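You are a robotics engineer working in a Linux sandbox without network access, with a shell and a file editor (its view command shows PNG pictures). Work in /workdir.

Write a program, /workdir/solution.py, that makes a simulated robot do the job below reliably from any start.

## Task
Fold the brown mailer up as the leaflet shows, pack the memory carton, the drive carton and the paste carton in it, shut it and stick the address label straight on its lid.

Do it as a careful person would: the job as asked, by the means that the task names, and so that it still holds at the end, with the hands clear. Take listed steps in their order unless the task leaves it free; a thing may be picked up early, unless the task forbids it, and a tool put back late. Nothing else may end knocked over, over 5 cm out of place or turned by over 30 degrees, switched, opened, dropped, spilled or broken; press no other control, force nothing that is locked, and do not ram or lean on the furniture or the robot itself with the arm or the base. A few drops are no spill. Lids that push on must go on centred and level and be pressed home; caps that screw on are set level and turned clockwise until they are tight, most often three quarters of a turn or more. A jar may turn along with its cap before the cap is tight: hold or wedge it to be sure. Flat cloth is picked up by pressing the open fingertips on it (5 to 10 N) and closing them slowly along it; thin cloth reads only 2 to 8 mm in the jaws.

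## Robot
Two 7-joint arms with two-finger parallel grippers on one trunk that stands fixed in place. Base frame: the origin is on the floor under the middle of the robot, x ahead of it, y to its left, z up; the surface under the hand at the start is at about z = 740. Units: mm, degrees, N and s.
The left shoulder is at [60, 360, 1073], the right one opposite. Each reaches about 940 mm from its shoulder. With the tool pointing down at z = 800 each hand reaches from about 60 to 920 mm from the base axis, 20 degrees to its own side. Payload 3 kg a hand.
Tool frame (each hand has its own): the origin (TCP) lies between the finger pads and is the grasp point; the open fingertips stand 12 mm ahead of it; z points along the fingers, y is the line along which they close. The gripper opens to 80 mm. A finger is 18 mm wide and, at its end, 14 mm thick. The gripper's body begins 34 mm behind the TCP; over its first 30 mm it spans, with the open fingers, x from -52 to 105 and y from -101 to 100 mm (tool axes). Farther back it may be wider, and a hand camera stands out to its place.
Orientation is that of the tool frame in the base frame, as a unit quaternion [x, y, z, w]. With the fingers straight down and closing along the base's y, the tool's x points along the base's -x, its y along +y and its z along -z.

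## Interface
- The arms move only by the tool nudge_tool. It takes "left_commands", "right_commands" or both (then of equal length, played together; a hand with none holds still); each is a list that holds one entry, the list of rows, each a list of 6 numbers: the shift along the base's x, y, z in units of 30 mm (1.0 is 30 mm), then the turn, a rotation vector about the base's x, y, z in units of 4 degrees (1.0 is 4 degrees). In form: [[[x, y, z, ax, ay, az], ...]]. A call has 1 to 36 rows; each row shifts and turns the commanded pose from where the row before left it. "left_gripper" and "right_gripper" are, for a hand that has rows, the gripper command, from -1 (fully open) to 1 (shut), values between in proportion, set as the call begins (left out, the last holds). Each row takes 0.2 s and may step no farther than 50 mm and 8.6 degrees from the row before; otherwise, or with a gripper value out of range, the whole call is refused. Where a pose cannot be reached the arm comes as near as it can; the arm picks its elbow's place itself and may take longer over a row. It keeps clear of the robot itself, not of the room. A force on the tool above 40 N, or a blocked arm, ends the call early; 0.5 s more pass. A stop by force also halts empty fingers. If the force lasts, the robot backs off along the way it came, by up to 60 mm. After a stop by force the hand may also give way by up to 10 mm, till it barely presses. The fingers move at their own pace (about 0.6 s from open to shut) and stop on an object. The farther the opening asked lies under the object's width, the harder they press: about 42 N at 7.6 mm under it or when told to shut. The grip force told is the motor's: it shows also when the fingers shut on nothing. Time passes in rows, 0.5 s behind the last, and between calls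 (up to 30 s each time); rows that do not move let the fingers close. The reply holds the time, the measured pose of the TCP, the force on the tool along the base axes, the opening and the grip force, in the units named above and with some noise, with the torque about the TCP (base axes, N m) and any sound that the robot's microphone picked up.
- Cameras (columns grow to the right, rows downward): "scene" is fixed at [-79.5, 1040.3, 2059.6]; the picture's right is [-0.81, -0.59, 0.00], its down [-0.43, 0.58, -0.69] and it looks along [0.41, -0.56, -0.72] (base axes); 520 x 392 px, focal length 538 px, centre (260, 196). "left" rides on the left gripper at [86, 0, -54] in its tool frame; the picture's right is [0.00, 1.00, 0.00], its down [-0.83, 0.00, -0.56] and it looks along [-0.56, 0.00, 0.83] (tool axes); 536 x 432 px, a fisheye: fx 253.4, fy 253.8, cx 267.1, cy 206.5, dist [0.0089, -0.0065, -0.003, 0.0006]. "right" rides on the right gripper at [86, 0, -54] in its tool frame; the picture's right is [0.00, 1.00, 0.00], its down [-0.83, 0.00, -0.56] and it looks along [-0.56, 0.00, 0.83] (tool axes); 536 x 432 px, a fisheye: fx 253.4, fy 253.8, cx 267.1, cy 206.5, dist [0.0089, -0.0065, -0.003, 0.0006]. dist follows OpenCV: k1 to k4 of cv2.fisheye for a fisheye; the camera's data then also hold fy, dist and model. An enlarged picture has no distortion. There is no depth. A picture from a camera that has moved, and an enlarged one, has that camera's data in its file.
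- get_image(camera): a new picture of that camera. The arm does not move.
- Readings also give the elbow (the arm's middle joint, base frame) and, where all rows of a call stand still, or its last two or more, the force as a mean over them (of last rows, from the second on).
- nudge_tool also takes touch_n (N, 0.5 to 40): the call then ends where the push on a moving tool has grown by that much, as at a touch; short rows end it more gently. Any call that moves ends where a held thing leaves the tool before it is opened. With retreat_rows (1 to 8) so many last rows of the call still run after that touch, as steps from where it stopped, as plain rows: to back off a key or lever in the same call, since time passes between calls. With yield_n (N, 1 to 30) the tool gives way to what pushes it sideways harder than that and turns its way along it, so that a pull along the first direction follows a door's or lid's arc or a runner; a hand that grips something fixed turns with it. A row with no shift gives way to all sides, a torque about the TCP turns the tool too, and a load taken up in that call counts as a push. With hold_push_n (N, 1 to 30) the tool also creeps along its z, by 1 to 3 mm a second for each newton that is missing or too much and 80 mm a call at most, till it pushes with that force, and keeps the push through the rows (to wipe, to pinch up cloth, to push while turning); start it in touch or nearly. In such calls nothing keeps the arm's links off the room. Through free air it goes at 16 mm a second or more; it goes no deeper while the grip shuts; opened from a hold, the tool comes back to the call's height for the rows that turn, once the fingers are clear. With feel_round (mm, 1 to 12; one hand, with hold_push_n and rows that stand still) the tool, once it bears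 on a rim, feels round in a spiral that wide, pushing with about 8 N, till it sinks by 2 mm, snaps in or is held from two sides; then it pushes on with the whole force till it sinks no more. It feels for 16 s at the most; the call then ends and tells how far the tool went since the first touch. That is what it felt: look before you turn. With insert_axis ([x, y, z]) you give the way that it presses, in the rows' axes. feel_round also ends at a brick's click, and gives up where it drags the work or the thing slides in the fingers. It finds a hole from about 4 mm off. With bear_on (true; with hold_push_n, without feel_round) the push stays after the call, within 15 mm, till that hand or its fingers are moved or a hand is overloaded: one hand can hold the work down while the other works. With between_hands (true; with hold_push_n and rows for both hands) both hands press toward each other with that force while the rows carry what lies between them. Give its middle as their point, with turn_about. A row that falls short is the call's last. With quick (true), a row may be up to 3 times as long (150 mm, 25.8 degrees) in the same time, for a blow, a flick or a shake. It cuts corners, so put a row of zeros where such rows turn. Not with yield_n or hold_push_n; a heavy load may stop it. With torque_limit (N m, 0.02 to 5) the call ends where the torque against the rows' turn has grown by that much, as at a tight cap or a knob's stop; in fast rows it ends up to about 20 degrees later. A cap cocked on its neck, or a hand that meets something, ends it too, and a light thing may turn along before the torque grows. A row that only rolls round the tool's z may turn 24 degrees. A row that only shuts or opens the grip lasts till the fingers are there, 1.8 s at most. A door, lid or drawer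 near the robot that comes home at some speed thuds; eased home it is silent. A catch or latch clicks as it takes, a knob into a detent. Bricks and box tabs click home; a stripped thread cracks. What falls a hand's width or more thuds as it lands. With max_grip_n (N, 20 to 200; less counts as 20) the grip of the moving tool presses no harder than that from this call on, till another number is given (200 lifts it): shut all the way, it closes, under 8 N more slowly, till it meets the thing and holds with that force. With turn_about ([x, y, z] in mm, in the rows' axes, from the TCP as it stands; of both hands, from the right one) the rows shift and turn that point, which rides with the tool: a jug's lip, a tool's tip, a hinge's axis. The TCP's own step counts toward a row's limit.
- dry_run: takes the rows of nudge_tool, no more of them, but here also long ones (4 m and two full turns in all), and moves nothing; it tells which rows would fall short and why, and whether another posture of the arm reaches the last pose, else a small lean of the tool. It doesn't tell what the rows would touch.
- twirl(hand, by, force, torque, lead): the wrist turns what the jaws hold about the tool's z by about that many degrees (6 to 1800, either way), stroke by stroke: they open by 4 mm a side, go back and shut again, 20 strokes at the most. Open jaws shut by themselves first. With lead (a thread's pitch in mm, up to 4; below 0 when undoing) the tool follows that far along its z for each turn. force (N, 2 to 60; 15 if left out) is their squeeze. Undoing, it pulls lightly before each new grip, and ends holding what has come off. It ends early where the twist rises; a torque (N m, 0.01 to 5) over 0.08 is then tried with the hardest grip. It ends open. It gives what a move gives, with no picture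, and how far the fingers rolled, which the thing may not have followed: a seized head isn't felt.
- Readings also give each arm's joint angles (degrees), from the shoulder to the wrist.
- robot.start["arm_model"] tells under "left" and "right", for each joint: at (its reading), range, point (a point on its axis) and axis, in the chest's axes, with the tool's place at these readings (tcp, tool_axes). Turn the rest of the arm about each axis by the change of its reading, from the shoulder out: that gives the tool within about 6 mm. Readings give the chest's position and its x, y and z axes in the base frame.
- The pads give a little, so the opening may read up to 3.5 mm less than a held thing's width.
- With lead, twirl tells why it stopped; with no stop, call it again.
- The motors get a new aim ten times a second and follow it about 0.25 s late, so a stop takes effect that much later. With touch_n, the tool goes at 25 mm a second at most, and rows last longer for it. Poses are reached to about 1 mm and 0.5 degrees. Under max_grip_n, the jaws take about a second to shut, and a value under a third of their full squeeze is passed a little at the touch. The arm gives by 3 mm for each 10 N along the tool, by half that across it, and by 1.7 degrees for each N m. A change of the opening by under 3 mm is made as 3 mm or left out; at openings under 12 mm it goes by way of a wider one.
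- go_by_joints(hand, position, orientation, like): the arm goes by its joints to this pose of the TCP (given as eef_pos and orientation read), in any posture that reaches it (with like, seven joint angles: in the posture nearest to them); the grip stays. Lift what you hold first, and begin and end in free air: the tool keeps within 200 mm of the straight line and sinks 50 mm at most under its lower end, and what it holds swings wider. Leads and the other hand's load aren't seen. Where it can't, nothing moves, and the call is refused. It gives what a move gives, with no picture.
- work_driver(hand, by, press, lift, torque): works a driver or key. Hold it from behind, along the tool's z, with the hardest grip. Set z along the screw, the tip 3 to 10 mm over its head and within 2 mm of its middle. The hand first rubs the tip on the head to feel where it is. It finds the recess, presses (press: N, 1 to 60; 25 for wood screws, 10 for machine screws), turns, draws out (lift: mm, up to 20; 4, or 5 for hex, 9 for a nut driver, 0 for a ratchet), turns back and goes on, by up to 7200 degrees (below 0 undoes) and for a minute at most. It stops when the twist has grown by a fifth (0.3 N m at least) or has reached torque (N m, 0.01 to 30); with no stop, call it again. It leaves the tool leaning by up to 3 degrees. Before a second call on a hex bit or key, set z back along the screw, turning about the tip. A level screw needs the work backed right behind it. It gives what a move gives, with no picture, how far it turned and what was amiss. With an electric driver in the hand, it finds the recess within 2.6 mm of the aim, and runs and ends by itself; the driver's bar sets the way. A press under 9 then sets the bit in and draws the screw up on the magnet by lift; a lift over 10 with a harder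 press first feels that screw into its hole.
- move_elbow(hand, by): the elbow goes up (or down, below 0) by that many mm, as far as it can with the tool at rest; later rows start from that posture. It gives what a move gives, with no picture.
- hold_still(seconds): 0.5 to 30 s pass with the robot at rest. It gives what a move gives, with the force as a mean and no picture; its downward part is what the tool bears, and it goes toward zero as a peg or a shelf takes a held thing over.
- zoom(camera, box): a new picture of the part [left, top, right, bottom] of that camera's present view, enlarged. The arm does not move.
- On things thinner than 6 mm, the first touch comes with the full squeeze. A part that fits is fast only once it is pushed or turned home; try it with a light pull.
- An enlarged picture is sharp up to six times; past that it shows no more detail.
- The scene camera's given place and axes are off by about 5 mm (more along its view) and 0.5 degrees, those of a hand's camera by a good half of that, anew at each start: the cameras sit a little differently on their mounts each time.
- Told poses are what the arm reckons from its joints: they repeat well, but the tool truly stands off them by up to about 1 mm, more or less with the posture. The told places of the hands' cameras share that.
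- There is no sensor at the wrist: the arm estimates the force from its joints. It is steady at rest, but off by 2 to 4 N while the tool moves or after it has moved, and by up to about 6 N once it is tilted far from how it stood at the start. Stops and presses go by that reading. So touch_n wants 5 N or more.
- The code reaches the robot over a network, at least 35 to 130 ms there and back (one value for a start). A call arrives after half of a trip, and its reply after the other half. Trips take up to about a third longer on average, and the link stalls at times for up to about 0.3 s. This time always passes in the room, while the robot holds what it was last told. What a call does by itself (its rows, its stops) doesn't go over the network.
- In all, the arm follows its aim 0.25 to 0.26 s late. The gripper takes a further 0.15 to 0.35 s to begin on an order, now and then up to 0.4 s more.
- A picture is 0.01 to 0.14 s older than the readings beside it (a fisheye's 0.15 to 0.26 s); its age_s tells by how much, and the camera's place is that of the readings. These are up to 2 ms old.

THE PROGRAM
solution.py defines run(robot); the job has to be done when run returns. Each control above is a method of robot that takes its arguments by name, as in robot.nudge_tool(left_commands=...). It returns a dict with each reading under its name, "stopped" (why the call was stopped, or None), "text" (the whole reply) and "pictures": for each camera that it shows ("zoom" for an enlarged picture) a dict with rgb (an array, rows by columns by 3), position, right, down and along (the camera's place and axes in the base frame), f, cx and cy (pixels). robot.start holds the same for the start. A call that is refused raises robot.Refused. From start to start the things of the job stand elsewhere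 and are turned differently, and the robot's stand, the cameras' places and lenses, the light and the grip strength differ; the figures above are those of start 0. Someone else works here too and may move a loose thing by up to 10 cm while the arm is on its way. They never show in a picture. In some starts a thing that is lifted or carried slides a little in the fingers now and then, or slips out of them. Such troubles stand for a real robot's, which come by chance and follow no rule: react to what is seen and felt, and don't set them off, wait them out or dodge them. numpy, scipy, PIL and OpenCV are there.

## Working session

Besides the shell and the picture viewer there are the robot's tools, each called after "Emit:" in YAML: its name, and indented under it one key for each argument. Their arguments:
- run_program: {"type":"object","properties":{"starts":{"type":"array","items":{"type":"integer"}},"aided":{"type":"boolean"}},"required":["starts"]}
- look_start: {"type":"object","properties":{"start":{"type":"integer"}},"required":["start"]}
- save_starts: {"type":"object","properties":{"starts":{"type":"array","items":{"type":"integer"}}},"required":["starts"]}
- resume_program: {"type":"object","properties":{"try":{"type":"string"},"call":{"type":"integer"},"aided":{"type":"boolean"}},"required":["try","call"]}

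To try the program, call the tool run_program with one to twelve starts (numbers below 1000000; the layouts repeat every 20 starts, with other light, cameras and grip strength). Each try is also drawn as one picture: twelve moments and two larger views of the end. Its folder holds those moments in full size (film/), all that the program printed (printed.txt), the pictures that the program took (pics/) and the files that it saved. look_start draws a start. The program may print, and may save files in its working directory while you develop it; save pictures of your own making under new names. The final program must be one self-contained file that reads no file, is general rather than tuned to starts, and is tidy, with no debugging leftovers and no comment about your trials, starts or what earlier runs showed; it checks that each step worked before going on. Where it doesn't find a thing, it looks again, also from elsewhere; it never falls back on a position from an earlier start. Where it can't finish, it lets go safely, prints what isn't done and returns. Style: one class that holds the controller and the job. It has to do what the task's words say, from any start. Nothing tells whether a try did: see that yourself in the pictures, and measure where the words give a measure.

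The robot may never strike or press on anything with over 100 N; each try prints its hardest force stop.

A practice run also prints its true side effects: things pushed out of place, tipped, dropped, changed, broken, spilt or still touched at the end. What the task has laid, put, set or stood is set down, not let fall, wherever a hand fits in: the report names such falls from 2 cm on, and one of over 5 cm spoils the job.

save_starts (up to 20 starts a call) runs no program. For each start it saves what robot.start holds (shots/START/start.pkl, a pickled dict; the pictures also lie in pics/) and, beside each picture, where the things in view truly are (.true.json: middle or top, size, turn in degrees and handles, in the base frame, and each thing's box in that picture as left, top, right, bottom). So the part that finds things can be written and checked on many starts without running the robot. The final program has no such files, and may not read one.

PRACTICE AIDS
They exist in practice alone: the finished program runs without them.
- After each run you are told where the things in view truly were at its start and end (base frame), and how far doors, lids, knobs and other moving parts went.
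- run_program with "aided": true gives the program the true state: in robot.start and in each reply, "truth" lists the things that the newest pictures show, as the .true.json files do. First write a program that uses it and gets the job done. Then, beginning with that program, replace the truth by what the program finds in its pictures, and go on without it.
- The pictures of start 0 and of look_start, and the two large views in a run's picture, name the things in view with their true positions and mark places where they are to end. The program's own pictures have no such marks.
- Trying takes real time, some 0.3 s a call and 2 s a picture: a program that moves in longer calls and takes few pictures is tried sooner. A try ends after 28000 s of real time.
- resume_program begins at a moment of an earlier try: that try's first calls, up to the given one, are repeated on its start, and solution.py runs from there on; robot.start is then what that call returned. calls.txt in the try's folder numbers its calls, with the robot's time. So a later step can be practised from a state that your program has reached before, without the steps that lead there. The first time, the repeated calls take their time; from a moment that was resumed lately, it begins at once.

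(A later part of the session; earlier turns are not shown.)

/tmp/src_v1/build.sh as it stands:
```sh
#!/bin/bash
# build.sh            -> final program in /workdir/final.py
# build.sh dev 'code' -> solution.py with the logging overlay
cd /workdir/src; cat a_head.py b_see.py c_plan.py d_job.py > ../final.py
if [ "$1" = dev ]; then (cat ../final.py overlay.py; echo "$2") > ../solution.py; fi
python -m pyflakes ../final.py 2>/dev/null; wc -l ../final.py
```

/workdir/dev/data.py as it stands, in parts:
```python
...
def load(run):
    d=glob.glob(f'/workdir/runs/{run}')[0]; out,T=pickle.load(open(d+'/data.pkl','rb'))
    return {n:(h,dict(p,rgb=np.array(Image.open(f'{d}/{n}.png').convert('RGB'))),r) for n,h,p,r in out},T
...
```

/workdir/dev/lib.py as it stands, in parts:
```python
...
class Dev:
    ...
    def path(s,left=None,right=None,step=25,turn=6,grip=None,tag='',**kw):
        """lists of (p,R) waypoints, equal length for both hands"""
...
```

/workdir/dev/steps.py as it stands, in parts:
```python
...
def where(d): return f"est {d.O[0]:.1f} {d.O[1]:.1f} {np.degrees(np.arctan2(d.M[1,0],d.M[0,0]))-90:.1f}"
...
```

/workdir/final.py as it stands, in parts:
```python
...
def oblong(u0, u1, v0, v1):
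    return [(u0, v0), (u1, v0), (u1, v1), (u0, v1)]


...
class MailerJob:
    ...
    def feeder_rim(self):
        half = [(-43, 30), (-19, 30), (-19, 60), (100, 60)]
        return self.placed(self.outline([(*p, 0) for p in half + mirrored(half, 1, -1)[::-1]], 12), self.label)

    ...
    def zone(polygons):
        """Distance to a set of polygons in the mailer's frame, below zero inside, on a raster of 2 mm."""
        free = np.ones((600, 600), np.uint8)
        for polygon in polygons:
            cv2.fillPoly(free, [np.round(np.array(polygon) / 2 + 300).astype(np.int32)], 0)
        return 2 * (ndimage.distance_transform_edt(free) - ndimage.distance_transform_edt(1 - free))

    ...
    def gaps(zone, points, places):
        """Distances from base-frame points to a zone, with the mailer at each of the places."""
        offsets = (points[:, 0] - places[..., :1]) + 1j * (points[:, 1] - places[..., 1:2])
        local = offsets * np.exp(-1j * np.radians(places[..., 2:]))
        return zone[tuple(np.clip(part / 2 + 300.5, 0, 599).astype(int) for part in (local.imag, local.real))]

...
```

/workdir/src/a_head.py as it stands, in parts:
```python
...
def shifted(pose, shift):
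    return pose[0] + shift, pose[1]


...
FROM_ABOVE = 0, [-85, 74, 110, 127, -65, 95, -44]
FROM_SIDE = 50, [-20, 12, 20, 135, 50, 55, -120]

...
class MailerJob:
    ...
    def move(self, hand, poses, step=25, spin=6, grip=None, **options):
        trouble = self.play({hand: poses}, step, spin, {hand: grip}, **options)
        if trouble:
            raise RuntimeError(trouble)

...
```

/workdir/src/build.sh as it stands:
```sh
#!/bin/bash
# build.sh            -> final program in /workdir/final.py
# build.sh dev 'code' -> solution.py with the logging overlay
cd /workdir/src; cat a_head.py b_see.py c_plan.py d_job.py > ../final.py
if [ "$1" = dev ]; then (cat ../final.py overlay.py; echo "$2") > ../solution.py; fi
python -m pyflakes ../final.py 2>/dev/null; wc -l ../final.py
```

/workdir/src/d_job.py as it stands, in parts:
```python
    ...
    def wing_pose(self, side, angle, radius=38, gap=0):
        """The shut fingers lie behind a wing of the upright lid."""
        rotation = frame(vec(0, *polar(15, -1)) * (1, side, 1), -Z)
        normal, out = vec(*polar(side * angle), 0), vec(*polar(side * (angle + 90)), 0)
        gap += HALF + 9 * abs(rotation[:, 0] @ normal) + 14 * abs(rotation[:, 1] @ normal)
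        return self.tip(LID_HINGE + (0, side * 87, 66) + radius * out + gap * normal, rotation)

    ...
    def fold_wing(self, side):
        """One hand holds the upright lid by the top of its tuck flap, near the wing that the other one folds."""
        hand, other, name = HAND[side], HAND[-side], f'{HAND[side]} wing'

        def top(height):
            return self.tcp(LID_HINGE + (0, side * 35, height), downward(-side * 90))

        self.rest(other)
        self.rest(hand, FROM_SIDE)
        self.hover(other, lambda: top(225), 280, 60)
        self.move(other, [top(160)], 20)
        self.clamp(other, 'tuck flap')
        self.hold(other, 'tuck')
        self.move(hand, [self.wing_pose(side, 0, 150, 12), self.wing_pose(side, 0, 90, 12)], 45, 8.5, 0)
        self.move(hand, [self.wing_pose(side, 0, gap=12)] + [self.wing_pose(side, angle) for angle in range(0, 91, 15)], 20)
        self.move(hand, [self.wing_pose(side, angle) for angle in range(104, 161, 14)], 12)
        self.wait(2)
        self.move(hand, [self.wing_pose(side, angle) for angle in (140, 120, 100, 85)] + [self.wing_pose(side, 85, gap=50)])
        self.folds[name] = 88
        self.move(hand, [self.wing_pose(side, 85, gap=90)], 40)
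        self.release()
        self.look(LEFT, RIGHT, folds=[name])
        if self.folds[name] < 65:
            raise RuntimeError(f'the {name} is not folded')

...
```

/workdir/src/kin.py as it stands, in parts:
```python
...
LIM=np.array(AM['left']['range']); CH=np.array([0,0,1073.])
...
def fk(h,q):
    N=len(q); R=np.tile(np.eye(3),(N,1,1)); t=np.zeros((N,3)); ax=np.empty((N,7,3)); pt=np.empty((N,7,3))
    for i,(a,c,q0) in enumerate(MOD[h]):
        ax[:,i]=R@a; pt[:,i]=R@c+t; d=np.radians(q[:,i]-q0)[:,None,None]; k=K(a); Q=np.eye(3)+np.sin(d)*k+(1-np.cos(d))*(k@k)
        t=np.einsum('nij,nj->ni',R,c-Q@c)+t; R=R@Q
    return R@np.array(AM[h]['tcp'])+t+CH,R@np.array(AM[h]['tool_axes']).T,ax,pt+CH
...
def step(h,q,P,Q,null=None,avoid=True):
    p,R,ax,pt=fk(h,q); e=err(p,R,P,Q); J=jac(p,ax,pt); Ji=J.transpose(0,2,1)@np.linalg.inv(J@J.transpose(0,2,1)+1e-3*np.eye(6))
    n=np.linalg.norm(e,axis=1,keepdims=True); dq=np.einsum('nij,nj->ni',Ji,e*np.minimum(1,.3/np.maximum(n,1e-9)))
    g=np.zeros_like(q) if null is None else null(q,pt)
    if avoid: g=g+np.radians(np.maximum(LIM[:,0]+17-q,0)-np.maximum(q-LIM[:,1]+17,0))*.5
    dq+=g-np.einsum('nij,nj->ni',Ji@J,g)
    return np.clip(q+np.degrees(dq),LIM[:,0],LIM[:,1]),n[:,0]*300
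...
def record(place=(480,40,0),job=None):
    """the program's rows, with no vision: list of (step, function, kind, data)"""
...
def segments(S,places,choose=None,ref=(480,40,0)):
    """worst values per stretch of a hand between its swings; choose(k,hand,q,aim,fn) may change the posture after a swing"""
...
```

```bash
cd /workdir && cat src/kin.py /tmp/c.py /tmp/l.py; ls /tmp/*.py; cat src/worlds.py
```

```text
"""batched arm kinematics that mimic the robot's pseudo-inverse tracking"""
import sys; sys.path[:0]=['/workdir','/workdir/dev']
import numpy as np, pickle
from scipy.spatial.transform import Rotation as Rot
np.set_printoptions(precision=1, suppress=True, linewidth=220)
AM=pickle.load(open('/workdir/shots/14/start.pkl','rb'))['arm_model']
LIM=np.array(AM['left']['range']); CH=np.array([0,0,1073.])
def K(a): return np.array([[0,-a[2],a[1]],[a[2],0,-a[0]],[-a[1],a[0],0]])
MOD={h:[(np.array(a)/np.linalg.norm(a),np.array(c),q0) for a,c,q0 in zip(m['axis'],m['point'],m['at'])] for h,m in AM.items() if h in('left','right')}
def fk(h,q):
    N=len(q); R=np.tile(np.eye(3),(N,1,1)); t=np.zeros((N,3)); ax=np.empty((N,7,3)); pt=np.empty((N,7,3))
    for i,(a,c,q0) in enumerate(MOD[h]):
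        ax[:,i]=R@a; pt[:,i]=R@c+t; d=np.radians(q[:,i]-q0)[:,None,None]; k=K(a); Q=np.eye(3)+np.sin(d)*k+(1-np.cos(d))*(k@k)
        t=np.einsum('nij,nj->ni',R,c-Q@c)+t; R=R@Q
    return R@np.array(AM[h]['tcp'])+t+CH,R@np.array(AM[h]['tool_axes']).T,ax,pt+CH
def err(p,R,P,Q):
    D=Q@R.transpose(0,2,1); w=.5*np.stack([D[:,2,1]-D[:,1,2],D[:,0,2]-D[:,2,0],D[:,1,0]-D[:,0,1]],1)
    s=np.linalg.norm(w,axis=1,keepdims=True); c=(np.trace(D,axis1=1,axis2=2)[:,None]-1)/2
    return np.hstack([(P-p)/300,w*np.arctan2(s,c)/np.maximum(s,1e-9)])
def jac(p,ax,pt): return np.concatenate([np.cross(ax,p[:,None]-pt)/300,ax],2).transpose(0,2,1)
def step(h,q,P,Q,null=None,avoid=True):
    p,R,ax,pt=fk(h,q); e=err(p,R,P,Q); J=jac(p,ax,pt); Ji=J.transpose(0,2,1)@np.linalg.inv(J@J.transpose(0,2,1)+1e-3*np.eye(6))
    n=np.linalg.norm(e,axis=1,keepdims=True); dq=np.einsum('nij,nj->ni',Ji,e*np.minimum(1,.3/np.maximum(n,1e-9)))
    g=np.zeros_like(q) if null is None else null(q,pt)
    if avoid: g=g+np.radians(np.maximum(LIM[:,0]+17-q,0)-np.maximum(q-LIM[:,1]+17,0))*.5
    dq+=g-np.einsum('nij,nj->ni',Ji@J,g)
    return np.clip(q+np.degrees(dq),LIM[:,0],LIM[:,1]),n[:,0]*300
def swivel(h,pt):
    """elbow's angle from the top, outward positive"""
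    S,E,W=pt[:,0],pt[:,3],pt[:,4]; a=W-S; a/=np.linalg.norm(a,axis=1,keepdims=True); up=np.array([0,0,1.])-a*a[:,2:]; up/=np.linalg.norm(up,axis=1,keepdims=True)
    left=np.cross(up,a); return np.degrees(np.arctan2(((E-S)*left).sum(1),((E-S)*up).sum(1)))*(1 if h=='left' else -1)
def set_swivel(h,q,P,Q,psi,it=70):
    for _ in range(it):
        p,R,ax,pt=fk(h,q); n=np.linalg.svd(jac(p,ax,pt))[2][:,-1]; s0=swivel(h,pt); d=swivel(h,fk(h,q+n*.1)[3])-s0
        q=q+n*np.clip((psi-s0)*.1/np.where(abs(d)<1e-4,1e-4,d),-4,4)[:,None]; q,e=step(h,q,P,Q,avoid=False)
        f=(q[:,1]<0)&(q[:,0]>30)&(q[:,2]<-17); q[f,0]-=180; q[f,1]*=-1; q[f,2]+=180
    return q
def like(h,P,Q,L,it=150):
    q=np.tile(np.array(L,float),(len(P),1))
    for _ in range(it): q,e=step(h,q,P,Q,lambda q,pt:np.radians(np.array(L)-q)*.15,False)
    for _ in range(5): q,e=step(h,q,P,Q,None,False)
    return q
def caps(h,q):
    p,R,ax,pt=fk(h,q); w=pt[:,4]; a5=ax[:,4]*np.sign((ax[:,4]*(w-pt[:,3])).sum(1))[:,None]; n=ax[:,5]*(-1 if h=='left' else 1); z=R[:,:,2]
    sg=lambda a,b,k=5:a[:,None]+np.linspace(0,1,k)[None,:,None]*(b-a)[:,None]
    return {'fore':(sg(pt[:,3],w-230*a5),60),'plate':(sg(w+85*n,w-190*a5+70*n),40),'w5':(sg(w-10*n,w+80*n,3),52),'l6':(sg(w,p-207*z,3),46),'col':(sg(p-120*z,p-225*z,4),46),
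            'hand':(sg(p-68*z-70*R[:,:,1],p-68*z+70*R[:,:,1],7),34),'cam':(sg(p-54*z+90*R[:,:,0],p-95*z+30*R[:,:,0],3),16)}
def gap(ql,qr):
    A,B=caps('left',ql),caps('right',qr); st=lambda C:(np.concatenate([a for a,r in C.values()],1),np.concatenate([[r]*a.shape[1] for a,r in C.values()]),np.concatenate([[k not in('hand','cam')]*a.shape[1] for k,(a,r) in C.items()]))
    (a,ra,ia),(b,rb,ib)=st(A),st(B); D=np.linalg.norm(a[:,:,None]-b[:,None],axis=3)-ra[:,None]-rb
    return np.where(ia[:,None]|ib,D,999).min((1,2))
def record(place=(480,40,0),job=None):
    """the program's rows, with no vision: list of (step, function, kind, data)"""
    import importlib, final as F, traceback
    importlib.reload(F); S=[]
    class Rb:
        class Refused(Exception): pass
        start=pickle.load(open('/workdir/shots/14/start.pkl','rb')); r=dict(start); t=0; n=0
        def out(s): s.n+=1; return {**s.r,'stopped':None,'text':'heard: click, click\n'}
        def fn(s): return '/'.join([f.name for f in traceback.extract_stack() if f.filename.endswith('final.py') and f.name not in('play','move','call','shift','work','attempt','<lambda>','push','grip')][-2:])
        def nudge_tool(s,**a):
            out={}
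            for h in F.SIDE:
                if h+'_commands' in a:
                    rows=a[h+'_commands'][0]; assert 0<len(rows)<=36; p=np.array(s.r[h+'_eef_pos']); R=Rot.from_quat(s.r[h+'_orientation']); out[h]=[]
                    for w in rows:
                        w=np.array(w); assert np.linalg.norm(w[:3])*30<=50.01 and np.linalg.norm(w[3:])*4<=8.601
                        p=p+w[:3]*30; R=Rot.from_rotvec(w[3:]*4,degrees=True)*R; out[h].append((p,R.as_matrix()))
                    s.r[h+'_eef_pos']=p; s.r[h+'_orientation']=R.as_quat(); s.r[h+'_contact_force']=[0,0,0]
                    if 'hold_push_n' in a: s.r[h+'_contact_force']=-np.array(a['insert_axis'])*9
                    if h+'_gripper' in a: assert abs(a[h+'_gripper'])<=1; s.r[h+'_grip_width']=max(3,40*(1-a[h+'_gripper']))
                    if a.get('max_grip_n')==20: s.r[h+'_grip_width']=s.w
            s.t+=.2*len(rows)+.7; S.append((s.step,s.fn(),'rows',out,dict(j.folds),{h:s.r[h+'_grip_width'] for h in F.SIDE})); return s.out()
        def hold_still(s,seconds): s.t+=seconds; return s.out()
        def go_by_joints(s,hand,position,orientation,like):
            s.r[hand+'_eef_pos']=position; s.r[hand+'_orientation']=orientation; s.t+=3
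            S.append((s.step,s.fn(),'swing',(hand,np.array(position),Rot.from_quat(orientation).as_matrix(),like),None,None)); return s.out()
    class M(job or F.MailerJob):
        def survey(s):
            s.place=F.vec(*place); s.label=F.vec(620,380,0); s.cartons={n:F.vec(x,-220,h) for n,x,h in(('memory',380,10),('drive',560,60),('paste',680,-40))}
            s.view_from(s.place,130,150,960,45); s.rest('left')
        def make_room(s): s.work_place=[s.place,s.place]; s.rest('right')
        def look(s,*h,**k): s.robot.t+=len(h); return 0
        def picture(s,h): s.robot.t+=1
        def seek(s,h,find,p): return p
        def pick(s,n): s.robot.w=F.CARTONS[n][0][1]; super().pick(n)
        def packed(s,*a): return True
        def label_slip(s): return np.zeros(3)
        def check_label(s): pass
        def lid_angle(s,*a): return 90
        def attempt(s,what,step,*a,**k): s.robot.step=what; return step(*a)
    r=Rb(); j=M(r); j.work(); print(r.n,'calls',round(r.t),'s'); return S,j
def simulate(S,places,policy=None,likes=None,ref=(480,40,0),show=None):
    """per step and hand: worst values over the rows, one entry a scenario"""
    places=np.array(places,float); N=len(places); Rz=Rot.from_euler('z',places[:,2:]-ref[2],degrees=True).as_matrix()
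    tf=lambda p,R:(Rz@(p-(ref[0],ref[1],0))+np.c_[places[:,:2],np.zeros(N)],Rz@R)
    q={h:np.tile(AM[h]['at'],(N,1)).astype(float) for h in('left','right')}; out={}; last=None; aim={}
    for k,(st,fn,kind,data,folds,grips) in enumerate(S):
        if st!=last and policy and len(aim)==2: policy(st,q,aim)
        last=st; o=out.setdefault(st,{})
        if kind=='swing':
            h,p,R,L=data; aim[h]=(np.tile(p,(N,1)),np.tile(R,(N,1,1))) if fn.endswith('rest/swing') else tf(p,R); L=(likes or {}).get(k,L); q[h]=like(h,*aim[h],L); continue
        for i in range(len(next(iter(data.values())))):
            for h in data:
                aim[h]=tf(*data[h][i]); q0=q[h]
                for _ in range(2): q[h],e=step(h,q[h],*aim[h])
                mg=np.minimum(q[h]-LIM[:,0],LIM[:,1]-q[h])
                for key,v in (('rate',abs(q[h]-q0).max(1)),('lim',-mg.min(1)),('err',e)):
                    if key=='lim': o[h[0],'which']=np.where(v>o.get((h[0],key),-999),mg.argmin(1)+1,o.get((h[0],'which'),0))
                    o[h[0],key]=np.maximum(o.get((h[0],key),-999),v)
            if i%3==0 or i==len(data[h])-1: o['gap']=np.minimum(o.get('gap',999),gap(q['left'],q['right']))
        if show is not None: show(st,fn,data,q)
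    return out
def segments(S,places,choose=None,ref=(480,40,0)):
    """worst values per stretch of a hand between its swings; choose(k,hand,q,aim,fn) may change the posture after a swing"""
    places=np.array(places,float); N=len(places); Rz=Rot.from_euler('z',places[:,2:]-ref[2],degrees=True).as_matrix()
    tf=lambda p,R:(Rz@(p-(ref[0],ref[1],0))+np.c_[places[:,:2],np.zeros(N)],Rz@R)
    q={h:np.tile(AM[h]['at'],(N,1)).astype(float) for h in('left','right')}; out={}; cur={}
    for k,(st,fn,kind,data,folds,grips) in enumerate(S):
        if kind=='swing':
            h,p,R,L=data; aim=(np.tile(p,(N,1)),np.tile(R,(N,1,1))) if fn.endswith('rest/swing') else tf(p,R)
            q[h]=like(h,*aim,L,60)
            if choose: q[h]=choose(k,h,q[h],aim,fn,L)
            cur[h]=(k,'side' if R[2,2]>-.9 else 'above'); continue
        for i in range(len(next(iter(data.values())))):
            for h in data:
                aim=tf(*data[h][i]); q0=q[h]
                for _ in range(2): q[h],e=step(h,q[h],*aim)
                for _ in range(8):
                    if e.max()<1.5: break
                    q[h],e=step(h,q[h],*aim)
                mg=np.minimum(q[h]-LIM[:,0],LIM[:,1]-q[h]); o=out.setdefault((h,cur.get(h),st),{})
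                for key,v in (('rate',abs(q[h]-q0).max(1)),('lim',-mg.min(1)),('err',e)):
                    if key=='lim': o['which']=np.where(v>o.get(key,-999),mg.argmin(1)+1,o.get('which',0)); o['where']=np.where(v>o.get(key,-999),fn,o.get('where',''))
                    if not(key!='lim' and i==0 and k and S[k-1][2]=='swing'): o[key]=np.maximum(o.get(key,-999),v)
            if i%2==0 or i==len(data[h])-1:
                g=gap(q['left'],q['right'])
                for h in data: o=out[h,cur.get(h),st]; o['gap']=np.minimum(o.get('gap',999),g)
    return out
import sys; sys.path.insert(0,'/workdir/src')
from kin import *
S,j=record()
W={0:(470,20,0),1:(420,90,10),3:(420,10,10),5:(440,30,20),7:(510,140,5),8:(450,-60,20),9:(430,70,5),12:(420,100,0),15:(440,50,15),17:(440,-20,10),18:(410,150,-10),19:(490,70,5)}
names=np.array(list(W)); C=eval(sys.argv[1]); places=list(W.values())*len(C)
def choose(k,h,q,aim,fn,L):
    if not fn.endswith('rest/swing'): return q
    if L[4]<0: return set_swivel(h,q,*aim,np.repeat([c[0] for c in C],len(W)),40)
    return np.vstack([like(h,aim[0][:len(W)],aim[1][:len(W)],c[1],60) for c in C])
out=segments(S,places,choose)
for (h,seg,st),o in out.items():
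    if seg is None or 'label' in st: continue
    s=f'{h[0]} {seg[1][:1]} {st[-15:]:15}'; any_=False
    for i in range(len(C)):
        sl=slice(i*len(W),(i+1)*len(W)); t=''
        for tag,b in (('e',o['err'][sl]>2.5),('r',o['rate'][sl]>35),('g',o['gap'][sl]<12)):
            if b.any(): t+=f" {tag}{','.join(map(str,names[b])) if b.sum()<5 else '*'+str(b.sum())}"+(f"(j{int(o['which'][sl][b][0])} {o['where'][sl][b][0].split('/')[0][-9:]})" if tag=='e' else '')
        s+='|'+t.ljust(30); any_|=bool(t)
    if any_: print(s)
import sys; sys.path.insert(0,'/workdir/src')
from kin import *
import final as F, layouts
j=F.MailerJob.__new__(F.MailerJob)
def run(h,paths,L):
    P=lambda i:(np.array([p[i][0] for p in paths]),np.array([p[i][1] for p in paths]))
    q=like(h,*P(0),L,60); q0=q.copy(); mg=np.full(len(q),99.); rate=np.zeros(len(q)); er=np.zeros(len(q))
    for i in range(1,len(paths[0])):
        (a,A),(b,B)=P(i-1),P(i); w=Rot.from_matrix(B@A.transpose(0,2,1)).as_rotvec()
        for t in np.linspace(0,1,7)[1:]:
            qq=q
            for _ in range(3): q,e=step(h,q,a+t*(b-a),Rot.from_rotvec(w*t).as_matrix()@A)
            mg=np.minimum(mg,np.minimum(q-LIM[:,0],LIM[:,1]-q).min(1)); rate=np.maximum(rate,abs(q-qq).max(1)); er=np.maximum(er,e)
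    return q0,q,mg,rate,er
labels=[(*layouts.truth(s)['address label']['centre'][:2],layouts.truth(s)['address label']['yaw']+90) for s in range(20)]
for flip in (0,180):
    fl=lambda p:(p[0],p[1]@F.turn(F.Z,flip))
    paths=[[fl(j.slanted(l[2],j.placed(F.vec(f-42.5,0,75+u),l),40)) for f,u in((-50,130),(-25,12),(17.5,12),(34,70),(10,140))] for l in labels]
    for L in ([-80,80,110,135,-110,70,-70+flip],[-80,60,110,135,-110,60,-80+flip],[-80,80,110,135,-110,70,-70-flip],[70,60,-100,135,110,70,-110-flip+360*(flip>0)]):
        q0,q,mg,rate,er=run('left',paths,L); print('take',flip,L,'mg',np.round(mg).astype(int),'rate',round(rate.max()),'e',round(er.max()),np.round(np.median(q0,0)))
    W=[(x,y,h) for x in(420,470,530) for y in(-50,40,140) for h in(-10,0,15)]; paths=[]
    for w in W:
        j.place=F.vec(*w); paths.append([fl(p) for p in (j.label_pose(50,50,110),j.label_pose(55,53,25),j.label_pose(55,53,0),j.label_pose(0,0),F.shifted(j.label_pose(0,0),j.along(F.vec(-51,0,17))),F.shifted(j.label_pose(0,0),j.along(F.vec(-51,200,77))))])
    for L in ([-60,80,100,150,-130,70,-70+flip],[-60,60,100,150,-130,60,-80+flip],[-60,80,100,150,-130,70,-70-flip],[45,19,-8,140,-110,22,-120+flip]):
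        q0,q,mg,rate,er=run('left',paths,L); print('lay',flip,L,'mg',np.round(mg).astype(int),'rate',round(rate.max()),'e',round(er.max()),np.round(np.median(q0,0)))
/tmp/a.py
/tmp/b.py
/tmp/c.py
/tmp/iks.py
/tmp/l.py
/tmp/mkc.py
/tmp/p.py
/tmp/t.py
"""survey results for the 20 layouts, from the truth and the start pictures"""
import sys; sys.path[:0]=['/workdir','/workdir/dev']
import final as F, numpy as np, pickle, layouts
def make(s):
    class Rb: start=pickle.load(open(f'/workdir/shots/{s}/start.pkl','rb'))
    j=F.MailerJob(Rb); T=layouts.truth(s); m=T['brown mailer']; l=T['address label']
    j.place=F.vec(*m['centre'][:2],F.wrap(m['yaw']+90)); j.label=F.vec(*l['centre'][:2],F.wrap(l['yaw']+90))
    j.cartons={n:F.vec(*T[n+' carton']['centre'][:2],T[n+' carton']['yaw']) for n in F.CARTONS}
    j.map_table([j.develop(h,Rb.start['pictures'][h]) for h in F.SIDE])
    return {k:getattr(j,k) for k in('place','label','cartons','near_edge','right_edge','back')}
if __name__=='__main__':
    W={s:make(s) for s in range(20)}
    import glob
    for f in glob.glob('/workdir/runs/07[3-9]_start*/state0[012]*.pkl'):
        n,st=pickle.load(open(f,'rb')); s=int(f.split('start')[1].split('/')[0])%20
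        if st.get('back') is not None and st['work_place'] is None:
            print(s,round(W[s]['near_edge']),round(st['near_edge']),round(W[s]['right_edge']),round(st['right_edge']),np.interp([-100,50,200],*W[s]['back'][:,1::-1].T),np.interp([-100,50,200],*st['back'][:,1::-1].T))
            W[s]={k:st[k] for k in W[s]}
    pickle.dump(W,open('/workdir/src/worlds.pkl','wb'))
```

```bash
cd /workdir && ls; ls dev | head -50; ls runs | tail -30; ls *.png 2>/dev/null | head -30; ls /tmp/*.png | head -50
```

```text
dev
final.py
pics
runs
shots
solution.py
src
start0
blank_ortho.png
data.py
e1.py
e10.py
e11.py
e12.py
e13.py
e14.py
e15.py
e16.py
e17.py
e18.py
e19.py
e2.py
e20.py
e21.py
e22.py
e23.py
e24.py
e25.py
e26.py
e27.py
e28.py
e29.py
e3.py
e30.py
e31.py
e32.py
e33.py
e34.py
e35.py
e4.py
e5.py
e6.py
e7.py
e8.py
e9.py
geo.py
layouts.py
lib.py
maps.py
mk.sh
mont.py
show.sh
steps.py
steps_old.py
steps_x.py
vis.py
061_start11
062_start11
063_start11
064_start4
065_start11
066_start4
067_start11
068_start11
069_start11
070_start11
071_start11
072_start100
072_start101
072_start102
072_start103
072_start104
072_start105
072_start106
072_start107
072_start108
072_start109
073_start100
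073_start103
073_start104
073_start107
073_start108
073_start113
073_start118
073_start119
074_start100
/tmp/m_left0.png
/tmp/m_left1.png
/tmp/m_right0.png
/tmp/m_right1.png
/tmp/m_scene0.png
/tmp/m_scene1.png
/tmp/z.png
/tmp/z1.png
/tmp/z2.png
```

```bash
cd /workdir && python - <<'E'
import json
t=json.load(open('shots/14/pics/000_scene.true.json')) if False else None
import glob
f=glob.glob('shots/14/**/*.true.json',recursive=True)
print(f)
t=json.load(open(f[0]))
t=t['things'] if isinstance(t,dict) else t
for x in t:
    if 'mailer ' not in x['name']: print({k:v for k,v in x.items() if k!='box'})
E
```

```text
['shots/14/pics/000_scene.true.json', 'shots/14/pics/000_right.true.json', 'shots/14/pics/000_left.true.json']
{'name': 'brown mailer', 'centre': [451.0, 35.0, 741.0], 'size': [196.0, 113.0, 3.0], 'yaw': -82.0, 'tilt': 0, 'foot_top_z': [740.0, 743.0]}
{'name': 'memory carton', 'centre': [798.0, -246.0, 748.0], 'size': [85.0, 46.0, 16.0], 'yaw': 85.0, 'tilt': 0, 'foot_top_z': [740.0, 756.0]}
{'name': 'drive carton', 'centre': [484.0, -247.0, 748.0], 'size': [98.0, 40.0, 16.0], 'yaw': 158.0, 'tilt': 0, 'foot_top_z': [740.0, 756.0]}
{'name': 'paste carton', 'centre': [646.0, -228.0, 748.0], 'size': [90.0, 28.0, 17.0], 'yaw': -40.0, 'tilt': 0, 'foot_top_z': [740.0, 757.0]}
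{'name': 'address label', 'centre': [600.0, 312.0, 815.0], 'size': [60.0, 85.0, 0.0], 'yaw': -72.0, 'tilt': 0, 'foot_top_z': [814.0, 816.0]}
{'name': 'label feeder', 'centre': [639.0, 325.0, 777.0], 'size': [120.0, 118.0, 75.0], 'yaw': -72.0, 'tilt': 0, 'foot_top_z': [740.0, 815.0]}
```

View /workdir/start0/pics/000_scene.png

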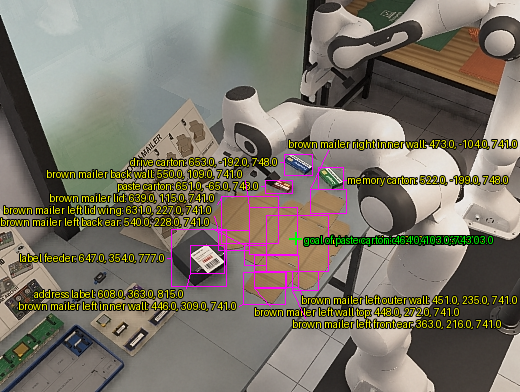

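```bash
cd /workdir && ls runs | head -30; ls runs/001* runs/001*/pics 2>/dev/null | head -30; ls pics | head
```

```text
002_start14
003_start5
004_start14
005_start14
006_start5
007_start5
008_start5
009_start5
010_start5
011_start11
012_start14
013_start14
014_start14
015_start14
016_start14
017_start14
018_start14
019_start14
020_start14
021_start14
022_start11
023_start11
024_start11
025_start11
026_start11
027_start11
028_start14
029_start14
030_start14
031_start14
```

```bash
cd /workdir && find . -name '*zoom*.png' | head -20; find runs/00[1-3]* -name '*.png' | head -30
```

```text
./runs/004_start14/pics/020_zoom.png
./runs/004_start14/pics/010_zoom.png
./runs/004_start14/pics/013_zoom.png
./runs/004_start14/pics/017_zoom.png
./runs/004_start14/pics/015_zoom.png
./runs/010_start5/pics/030_zoom.png
./runs/012_start14/pics/016_zoom.png
./runs/012_start14/pics/030_zoom.png
./runs/012_start14/pics/019_zoom.png
./runs/024_start11/pics/036_zoom.png
./runs/024_start11/pics/063_zoom.png
./runs/005_start14/pics/011_zoom.png
./runs/013_start14/pics/051_zoom.png
./runs/021_start14/pics/085_zoom.png
./runs/014_start14/pics/024_zoom.png
./runs/014_start14/pics/028_zoom.png
./runs/064_start4/pics/003_zoom.png
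./runs/003_start5/pics/011_zoom.png
./runs/003_start5/pics/004_zoom.png
./runs/003_start5/pics/005_zoom.png
runs/002_start14/film/01_0s.png
runs/002_start14/film/03_2s.png
runs/002_start14/film/07_2s.png
runs/002_start14/film/11_3s.png
runs/002_start14/film/06_2s.png
runs/002_start14/film/10_3s.png
runs/002_start14/film/05_2s.png
runs/002_start14/film/02_0s.png
runs/002_start14/film/09_3s.png
runs/002_start14/film/00_0s.png
runs/002_start14/film/04_2s.png
runs/002_start14/film/08_2s.png
runs/002_start14/i_zoom.png
runs/002_start14/b_scene.png
runs/002_start14/d_zoom.png
runs/002_start14/h_zoom.png
runs/002_start14/g_zoom.png
runs/002_start14/f_zoom.png
runs/002_start14/e_zoom.png
runs/002_start14/pics/004_zoom.png
runs/002_start14/pics/008_zoom.png
runs/002_start14/pics/000_scene.png
runs/002_start14/pics/005_zoom.png
runs/002_start14/pics/000_left.png
runs/002_start14/pics/002_scene.png
runs/002_start14/pics/007_zoom.png
runs/002_start14/pics/009_zoom.png
runs/002_start14/pics/000_right.png
runs/002_start14/pics/006_zoom.png
runs/002_start14/pics/003_zoom.png
```

```bash
cd /workdir && python - <<'E'
from PIL import Image
import glob
fs=sorted(glob.glob('runs/002_start14/[d-i]_zoom.png'))
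ims=[Image.open(f) for f in fs]; print([i.size for i in ims])
w,h=ims[0].size
M=Image.new('RGB',(w*3,h*2))
for k,i in enumerate(ims): M.paste(i.resize((w,h)),((k%3)*w,(k//3)*h))
M.save('/tmp/leaf.png'); print(M.size)
E
```

```text
[(520, 392), (520, 392), (520, 392), (520, 392), (520, 392), (520, 392)]
(1560, 784)
```

View /tmp/leaf.png

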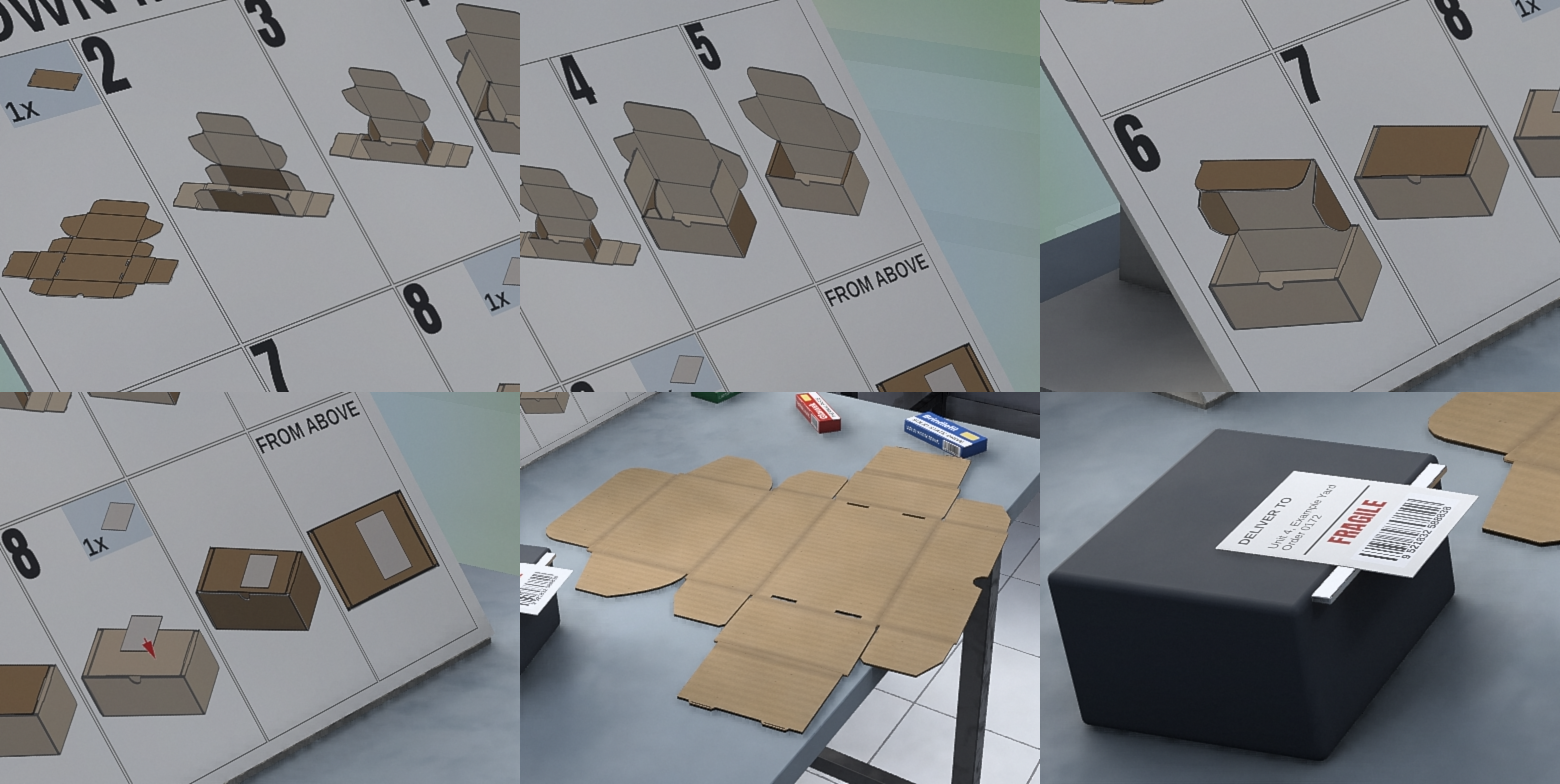

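```bash
cd /workdir && sed -i 's/FROM_SIDE = 50, \[-20, 12, 20, 135, 50, 55, -120\]/FROM_SIDE = 50, [-99, -10, 80, 128, 55, 84, -133]/' src/a_head.py && src/build.sh && time python /tmp/c.py "[(80,[-99,-10,80,128,55,84,-133]),(60,[-99,-10,80,128,55,84,-133])]"; cat /tmp/t.py; cat /tmp/p.py
```

```text
1467 ../final.py
The mailer is folded, packed, shut and labelled.
389 calls 725 s
l a  left front ear| e1,12(j4 hover)              | e1,12(j4 hover)              
l a right front ear|                              | r8                           
l a e left back ear|                              | r5,8                         
r a  right back ear|                              | r18 g5                       
l a e the back wall|                              | r3,5,15                      
r a e the back wall|                              | r12                          
l a d the left wall|                              | r3,8,17                      
l a d the left wall| e8(j7 fold_wall) r8          | e*5(j4 fold_wall) r5,8,15 g5 
l a  the right wall|                              | e*5(j6 take_lid)             
r a  the right wall| e18(j7 fold_wall)            | e12,18(j6 fold_wall) r18     
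r a e memory carton|                              | e12,18(j6 pack)              
r a e memory carton|                              | e18(j3 pack) r18             
r a he drive carton|                              | r18                          
l s d the left wing| r5,8                         | r5,8                         
r s  the right wing| r*5                          | r*5                          
r s shut the lid   | e9,12,18(j7 shut_lid)        | e9,12,18(j7 shut_lid)        
import sys; sys.path.insert(0,'/workdir/src')
from kin import *
S,j=record()
def trace(h,step,place,psi,L=None):
    place=np.array([place],float); ref=(480,40,0); Rz=Rot.from_euler('z',place[:,2:]-ref[2],degrees=True).as_matrix()
    tf=lambda p,R:(Rz@(p-(ref[0],ref[1],0))+np.c_[place[:,:2],[0]],Rz@R); q=None; print('--',h,step,place[0],psi,L)
    for st,fn,kind,data,_,_ in S:
        if not any(x in st for x in step.split('|')): continue
        if kind=='swing' and data[0]==h:
            aim=(data[1][None],data[2][None]) if fn.endswith('rest/swing') else tf(*data[1:3]); q=like(h,*aim,L or data[3],60)
            if psi is not None and fn.endswith('rest/swing'): q=set_swivel(h,q,*aim,psi,40)
            last=q[0].copy(); print('  swing',*np.round(q[0]).astype(int))
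        elif kind=='rows' and h in data and q is not None:
            r=0
            for p in data[h]:
                q0=q
                for _ in range(3): q,e=step_(h,q,*tf(*p))
                r=max(r,abs(q-q0).max())
            if abs(q[0]-last).max()>28 or r>20: last=q[0].copy(); print('  ',fn[-20:],*np.round(q[0]).astype(int),'s',round(swivel(h,fk(h,q)[3])[0]),'r',round(r))
step_=step
exec(sys.argv[1])
import sys; sys.path[:0]=['/workdir','/workdir/dev']
import final as F, numpy as np, pickle
np.set_printoptions(precision=0,suppress=True)
W=pickle.load(open('/workdir/src/worlds.pkl','rb'))
for s in map(int,sys.argv[1:]) if sys.argv[1:] else W:
    j=F.MailerJob.__new__(F.MailerJob); j.__dict__.update(W[s])
    try: r,p,c=j.plan(); print(s,j.place,'->',r[-1],f'{c:.1f}',len(p),round(j.near_edge),round(j.right_edge),np.interp([-100,50,200],*j.back[:,1::-1].T))
    except RuntimeError as e: print(s,e)
real	0m13.493s
user	0m13.469s
sys	0m0.200s
```

```bash
cd /workdir && python - <<'E'
import re
p='src/d_job.py'; s=open(p).read()
s=s.replace("""        self.move(hand, [self.wing_pose(side, 0, 150, 12), self.wing_pose(side, 0, 90, 12)], 45, 8.5, 0)
        self.move(hand, [self.wing_pose(side, 0, gap=12)] + [self.wing_pose(side, angle) for angle in range(0, 91, 15)], 20)
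""","""        self.move(hand, [shifted(self.wing_pose(side, 0, 130, 20), 70 * Z), shifted(self.wing_pose(side, 0, 60, 20), 45 * Z)], 45, 8.5, 0)
        self.move(hand, [self.wing_pose(side, 0, gap=20)] + [self.wing_pose(side, angle) for angle in range(0, 91, 15)], 20)
""")
open(p,'w').write(s)
E
src/build.sh; cat > /tmp/w.py <<'E'
import sys; sys.path.insert(0,'/workdir/src')
from kin import *
S,j=record()
k0=[k for k,s in enumerate(S) if 'left wing' in s[0]][0]
S=S[k0:]
places=[(x,y,h) for x in(470,500,530,560) for y in(-60,0,60,120) for h in(-10,0,10)]
out=segments(S,places)
print(' '*26,' | '.join(' '.join('...' for y in range(4)) for x in range(4)))
for (h,seg,st),o in out.items():
    if seg is None: continue
    c=np.where(o['err']>2.5,'e',np.where(o['gap']<12,'g',np.where(o['rate']>35,'r',np.where(o['lim']>-12,'l','.')))).reshape(4,4,3)
    bad=(o['lim']>-12)
    print(f'{h[0]} {seg[1][:1]} {seg[0]:3d} {st[-18:]:18}',' | '.join(' '.join(''.join(y) for y in x) for x in c), set(zip(o['which'][bad].astype(int).tolist(),[w.split('/')[-1] for w in o['where'][bad].tolist()])) or '')
E
python /tmp/w.py
```

```text
1467 ../final.py
The mailer is folded, packed, shut and labelled.
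389 calls 725 s
                           ... ... ... ... | ... ... ... ... | ... ... ... ... | ... ... ... ...
r a   1 fold the left wing ... ... ... ... | ... ... ... ... | ... ... ... ... | ... ... ... ... 
l s   3 fold the left wing r.. er. r.. r.. | ... r.. rr. r.. | rr. rer r.. rr. | r.. er. rr. rr. 
l s   3 old the right wing ... ... ... ... | ... ... ... ... | ... ... ... ... | ... ... ... ... 
l a  15 old the right wing ... ... ... ... | ... ... ... ... | ... ... ... ... | ... ... ... ... 
r s  16 old the right wing ..r ..r ... ... | ..r .rr r.e ..r | ..r .rr ..e .rr | .rr .rr .ee ..r 
l a  15 shut the lid       e.. ... ... ... | ee. e.. ... ... | eee ee. e.. ... | eee eee ee. e.. {(4, 'fork_lid'), (2, 'fork_lid'), (4, 'hop'), (2, 'hop')}
r s  16 shut the lid       el. ell ell ell | el. ell lll ell | ll. eel lle ell | gl. el. lll lll {(7, 'fork_lid'), (2, 'fork_lid'), (5, 'fork_lid')}
l a  15 stick the label on e.. ... ... ... | e.. ... ... ... | ..e ... ... ... | .e. e.. .e. e.. {(2, 'hop')}
l s  53 stick the label on el. eel ele erl | ll. lel lee .el | ll. lel .ee .ee | ll. lll .le .le {(5, 'take_label')}
r s  16 stick the label on ... g.. .gg .ee | ... g.. gge .ee | ... gge gee eee | .ee .ee eee eee {(1, 'stick_label'), (4, 'stick_label'), (2, 'stick_label')}
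l s  60 stick the label on ... gll ggg lle | ... g.l ggg e.l | ... gg. egl e.g | .gg ... e.g e.g {(4, 'stick_label'), (5, 'stick_label')}
```

```bash
cd /workdir && cat > /tmp/q.py <<'E'
import sys; sys.path[:0]=['/workdir','/workdir/dev']
import final as F, numpy as np, pickle
np.set_printoptions(precision=0,suppress=True)
W=pickle.load(open('/workdir/src/worlds.pkl','rb'))
z=F.MailerJob.zone([F.oblong(-100,115,-245,245),F.oblong(-60,225,-120,100)])
for s in W:
    j=F.MailerJob.__new__(F.MailerJob); j.__dict__.update(W[s])
    ys=np.arange(-100,200,10.); g=np.c_[np.full(len(ys),500.),ys,0*ys]
    ok=j.gaps(z,j.feeder_rim(),g).min(1)>10
    xs=np.arange(400,700,10.); g=np.c_[xs,np.full(len(xs),20.),0*xs]
    okx=j.gaps(z,j.back,g).min(1)>0
    print(s,'ymax',ys[np.argmin(ok)-1] if not ok.all() else 200,'xmax',xs[np.argmin(okx)-1],'label',j.label,'near',round(j.near_edge),'right',round(j.right_edge),'blank',j.place)
E
python /tmp/q.py
```

```text
0 ymax 40.0 xmax 540.0 label [608. 363. -13.] near 312 right -258 blank [460. 103.   4.]
1 ymax 20.0 xmax 520.0 label [647. 338. -15.] near 312 right -263 blank [388. 141.  -3.]
2 ymax -20.0 xmax 580.0 label [668. 284. -30.] near 363 right -358 blank [508.  29. -12.]
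3 ymax 20.0 xmax 500.0 label [486. 379. -27.] near 261 right -309 blank [384.  80. -30.]
4 ymax 150.0 xmax 590.0 label [687. 333.  -7.] near 359 right -308 blank [517. 129.  -4.]
5 ymax 40.0 xmax 520.0 label [501. 359.  15.] near 263 right -310 blank [457.   1.  23.]
6 ymax 80.0 xmax 540.0 label [718. 268. -29.] near 357 right -362 blank [476. -10.  22.]
7 ymax 200 xmax 600.0 label [767. 372. -17.] near 412 right -259 blank [536. 128.   3.]
8 ymax -60.0 xmax 530.0 label [512. 263.   2.] near 260 right -410 blank [ 343. -109.   -1.]
9 ymax 50.0 xmax 510.0 label [578. 374.  35.] near 325 right -261 blank [430. 127.  28.]
10 ymax 10.0 xmax 510.0 label [618. 322.  34.] near 311 right -313 blank [411.  53.  18.]
11 ymax 130.0 xmax 560.0 label [685. 341. -29.] near 337 right -309 blank [428.  93.  10.]
12 ymax 60.0 xmax 490.0 label [652. 345.  -5.] near 325 right -262 blank [427. 105.   1.]
13 ymax -30.0 xmax 550.0 label [673. 258. -31.] near 457 right -359 blank [568. -67. 130.]
14 ymax -10.0 xmax 610.0 label [600. 312.  18.] near 381 right -313 blank [451.  35.   8.]
15 ymax 0.0 xmax 550.0 label [633. 307.  21.] near 315 right -306 blank [480.  71.  -2.]
16 ymax 80.0 xmax 610.0 label [669. 344.  37.] near 385 right -258 blank [463.  51.  11.]
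17 ymax -60.0 xmax 590.0 label [676. 228. -36.] near 313 right -413 blank [495. -38.  12.]
18 ymax 140.0 xmax 410.0 label [630. 455. -20.] near 261 right -210 blank [388. 241.   2.]
19 ymax 130.0 xmax 620.0 label [758. 286.  18.] near 358 right -359 blank [566.  58. -14.]
```

```bash
cd /workdir && cat > src/search.py <<'E'
"""search for the posture at a swing that suits the rows after it"""
import sys; sys.path.insert(0,'/workdir/src')
from kin import *
def seg(S,k):
    h=S[k][3][0]; out=[]
    for i in range(k+1,len(S)):
        if S[i][2]=='swing':
            if S[i][3][0]==h: break
        elif h in S[i][3]: out+=[(S[i][1],p) for p in S[i][3][h]]
    return h,out
def swings(S):
    for k,s in enumerate(S):
        if s[2]=='swing': print(k,s[0],s[1],s[3][0],len(seg(S,k)[1]))
def search(S,k,places,n=160,top=6,likes=None,until=None,rest=None,ref=(480,40,0),seed=0):
    h,rows=seg(S,k); rng=np.random.default_rng(seed); fixed=S[k][1].endswith('rest/swing'); p0,R0=S[k][3][1:3]
    if until: rows=rows[:max(i for i,r in enumerate(rows) if until in r[0])+1]
    def tfs(pl):
        pl=np.array(pl,float); Rz=Rot.from_euler('z',pl[:,2:]-ref[2],degrees=True).as_matrix()
        return lambda p,R:(Rz@(p-(ref[0],ref[1],0))+np.c_[pl[:,:2],np.zeros(len(pl))],Rz@R)
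    if likes is None:
        L=rng.uniform(LIM[:,0]+15,LIM[:,1]-15,(n,7)); P,Q=np.tile(p0,(n,1)),np.tile(R0,(n,1,1))
        for _ in range(80): L,e=step(h,L,P,Q)
        L=L[(e<1)&(np.minimum(L-LIM[:,0],LIM[:,1]-L).min(1)>8)]
        el=fk(h,L)[3][:,3]; L=L[(el[:,2]>1000)&(el[:,1]*(1 if h=='left' else -1)>170)]
        keep=[]
        for l in L:
            if all(abs(l-m).max()>14 for m in keep): keep.append(l)
        likes=np.array(keep)
    likes=np.array(likes,float); M,N=len(likes),len(places); tf=tfs(list(places)*M); LL=np.repeat(likes,N,0)
    aim=(np.tile(p0,(M*N,1)),np.tile(R0,(M*N,1,1))) if fixed else tf(p0,R0); q=LL.copy()
    for _ in range(40): q,e=step(h,q,*aim,lambda q,pt:np.radians(LL-q)*.15,False)
    mg=np.full(M*N,99.); which=np.zeros(M*N,int); rate=np.zeros(M*N); er=np.zeros(M*N); low=np.full(M*N,9999.); inner=low.copy()
    for i,(fn,p) in enumerate(rows):
        a=tf(*p); q0=q
        for _ in range(12 if i==0 else 3): q,e=step(h,q,*a)
        m=np.minimum(q-LIM[:,0],LIM[:,1]-q); which=np.where(m.min(1)<mg,m.argmin(1)+1,which); mg=np.minimum(mg,m.min(1))
        if i: rate=np.maximum(rate,abs(q-q0).max(1)); er=np.maximum(er,e)
        el=fk(h,q)[3][:,3]; low=np.minimum(low,el[:,2]); inner=np.minimum(inner,el[:,1]*(1 if h=='left' else -1))
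    cost=(np.maximum(18-mg,0)**2/20+np.maximum(rate-20,0)+np.minimum(er,20)*3+np.maximum(930-low,0)/5+np.maximum(120-inner,0)/5).reshape(M,N)
    print(k,S[k][0],h,M,'postures')
    for i in np.argsort(cost.mean(1))[:top]:
        s=slice(i*N,(i+1)*N); f=lambda v:' '.join(f'{x:.0f}' for x in v[s])
        print(' ',np.round(likes[i]).astype(int).tolist(),f'c{cost[i].mean():.0f} mg',f(mg),'j',''.join(map(str,which[s])),'rate',f(rate),f'e{er[s].max():.0f} elbow z{low[s].min():.0f} y{inner[s].min():.0f}')
E
cat > /tmp/s.py <<'E'
import sys; sys.path.insert(0,'/workdir/src')
from search import *
S,j=record()
PL=[(480,-60,8),(490,0,5),(520,0,5),(470,60,5),(510,60,5),(480,130,0)]
exec(sys.argv[1])
E
python /tmp/s.py "swings(S)"
```

```text
The mailer is folded, packed, shut and labelled.
389 calls 725 s
2 find the things rest/swing left 248
4 make room rest/swing right 349
136 raise the back wall rest/swing right 103
150 fold the left wall rest/swing left 193
187 fold the right wall rest/swing left 31
197 fold the right wall rest/swing right 193
237 pack the memory carton rest/swing right 60
256 pack the drive carton rest/swing right 59
276 pack the paste carton rest/swing right 71
295 fold the left wing rest/swing right 20
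297 fold the left wing rest/swing left 32
309 fold the right wing rest/swing left 102
310 fold the right wing rest/swing right 169
347 stick the label on take_label/swing left 30
354 stick the label on stick_label/swing left 51
```

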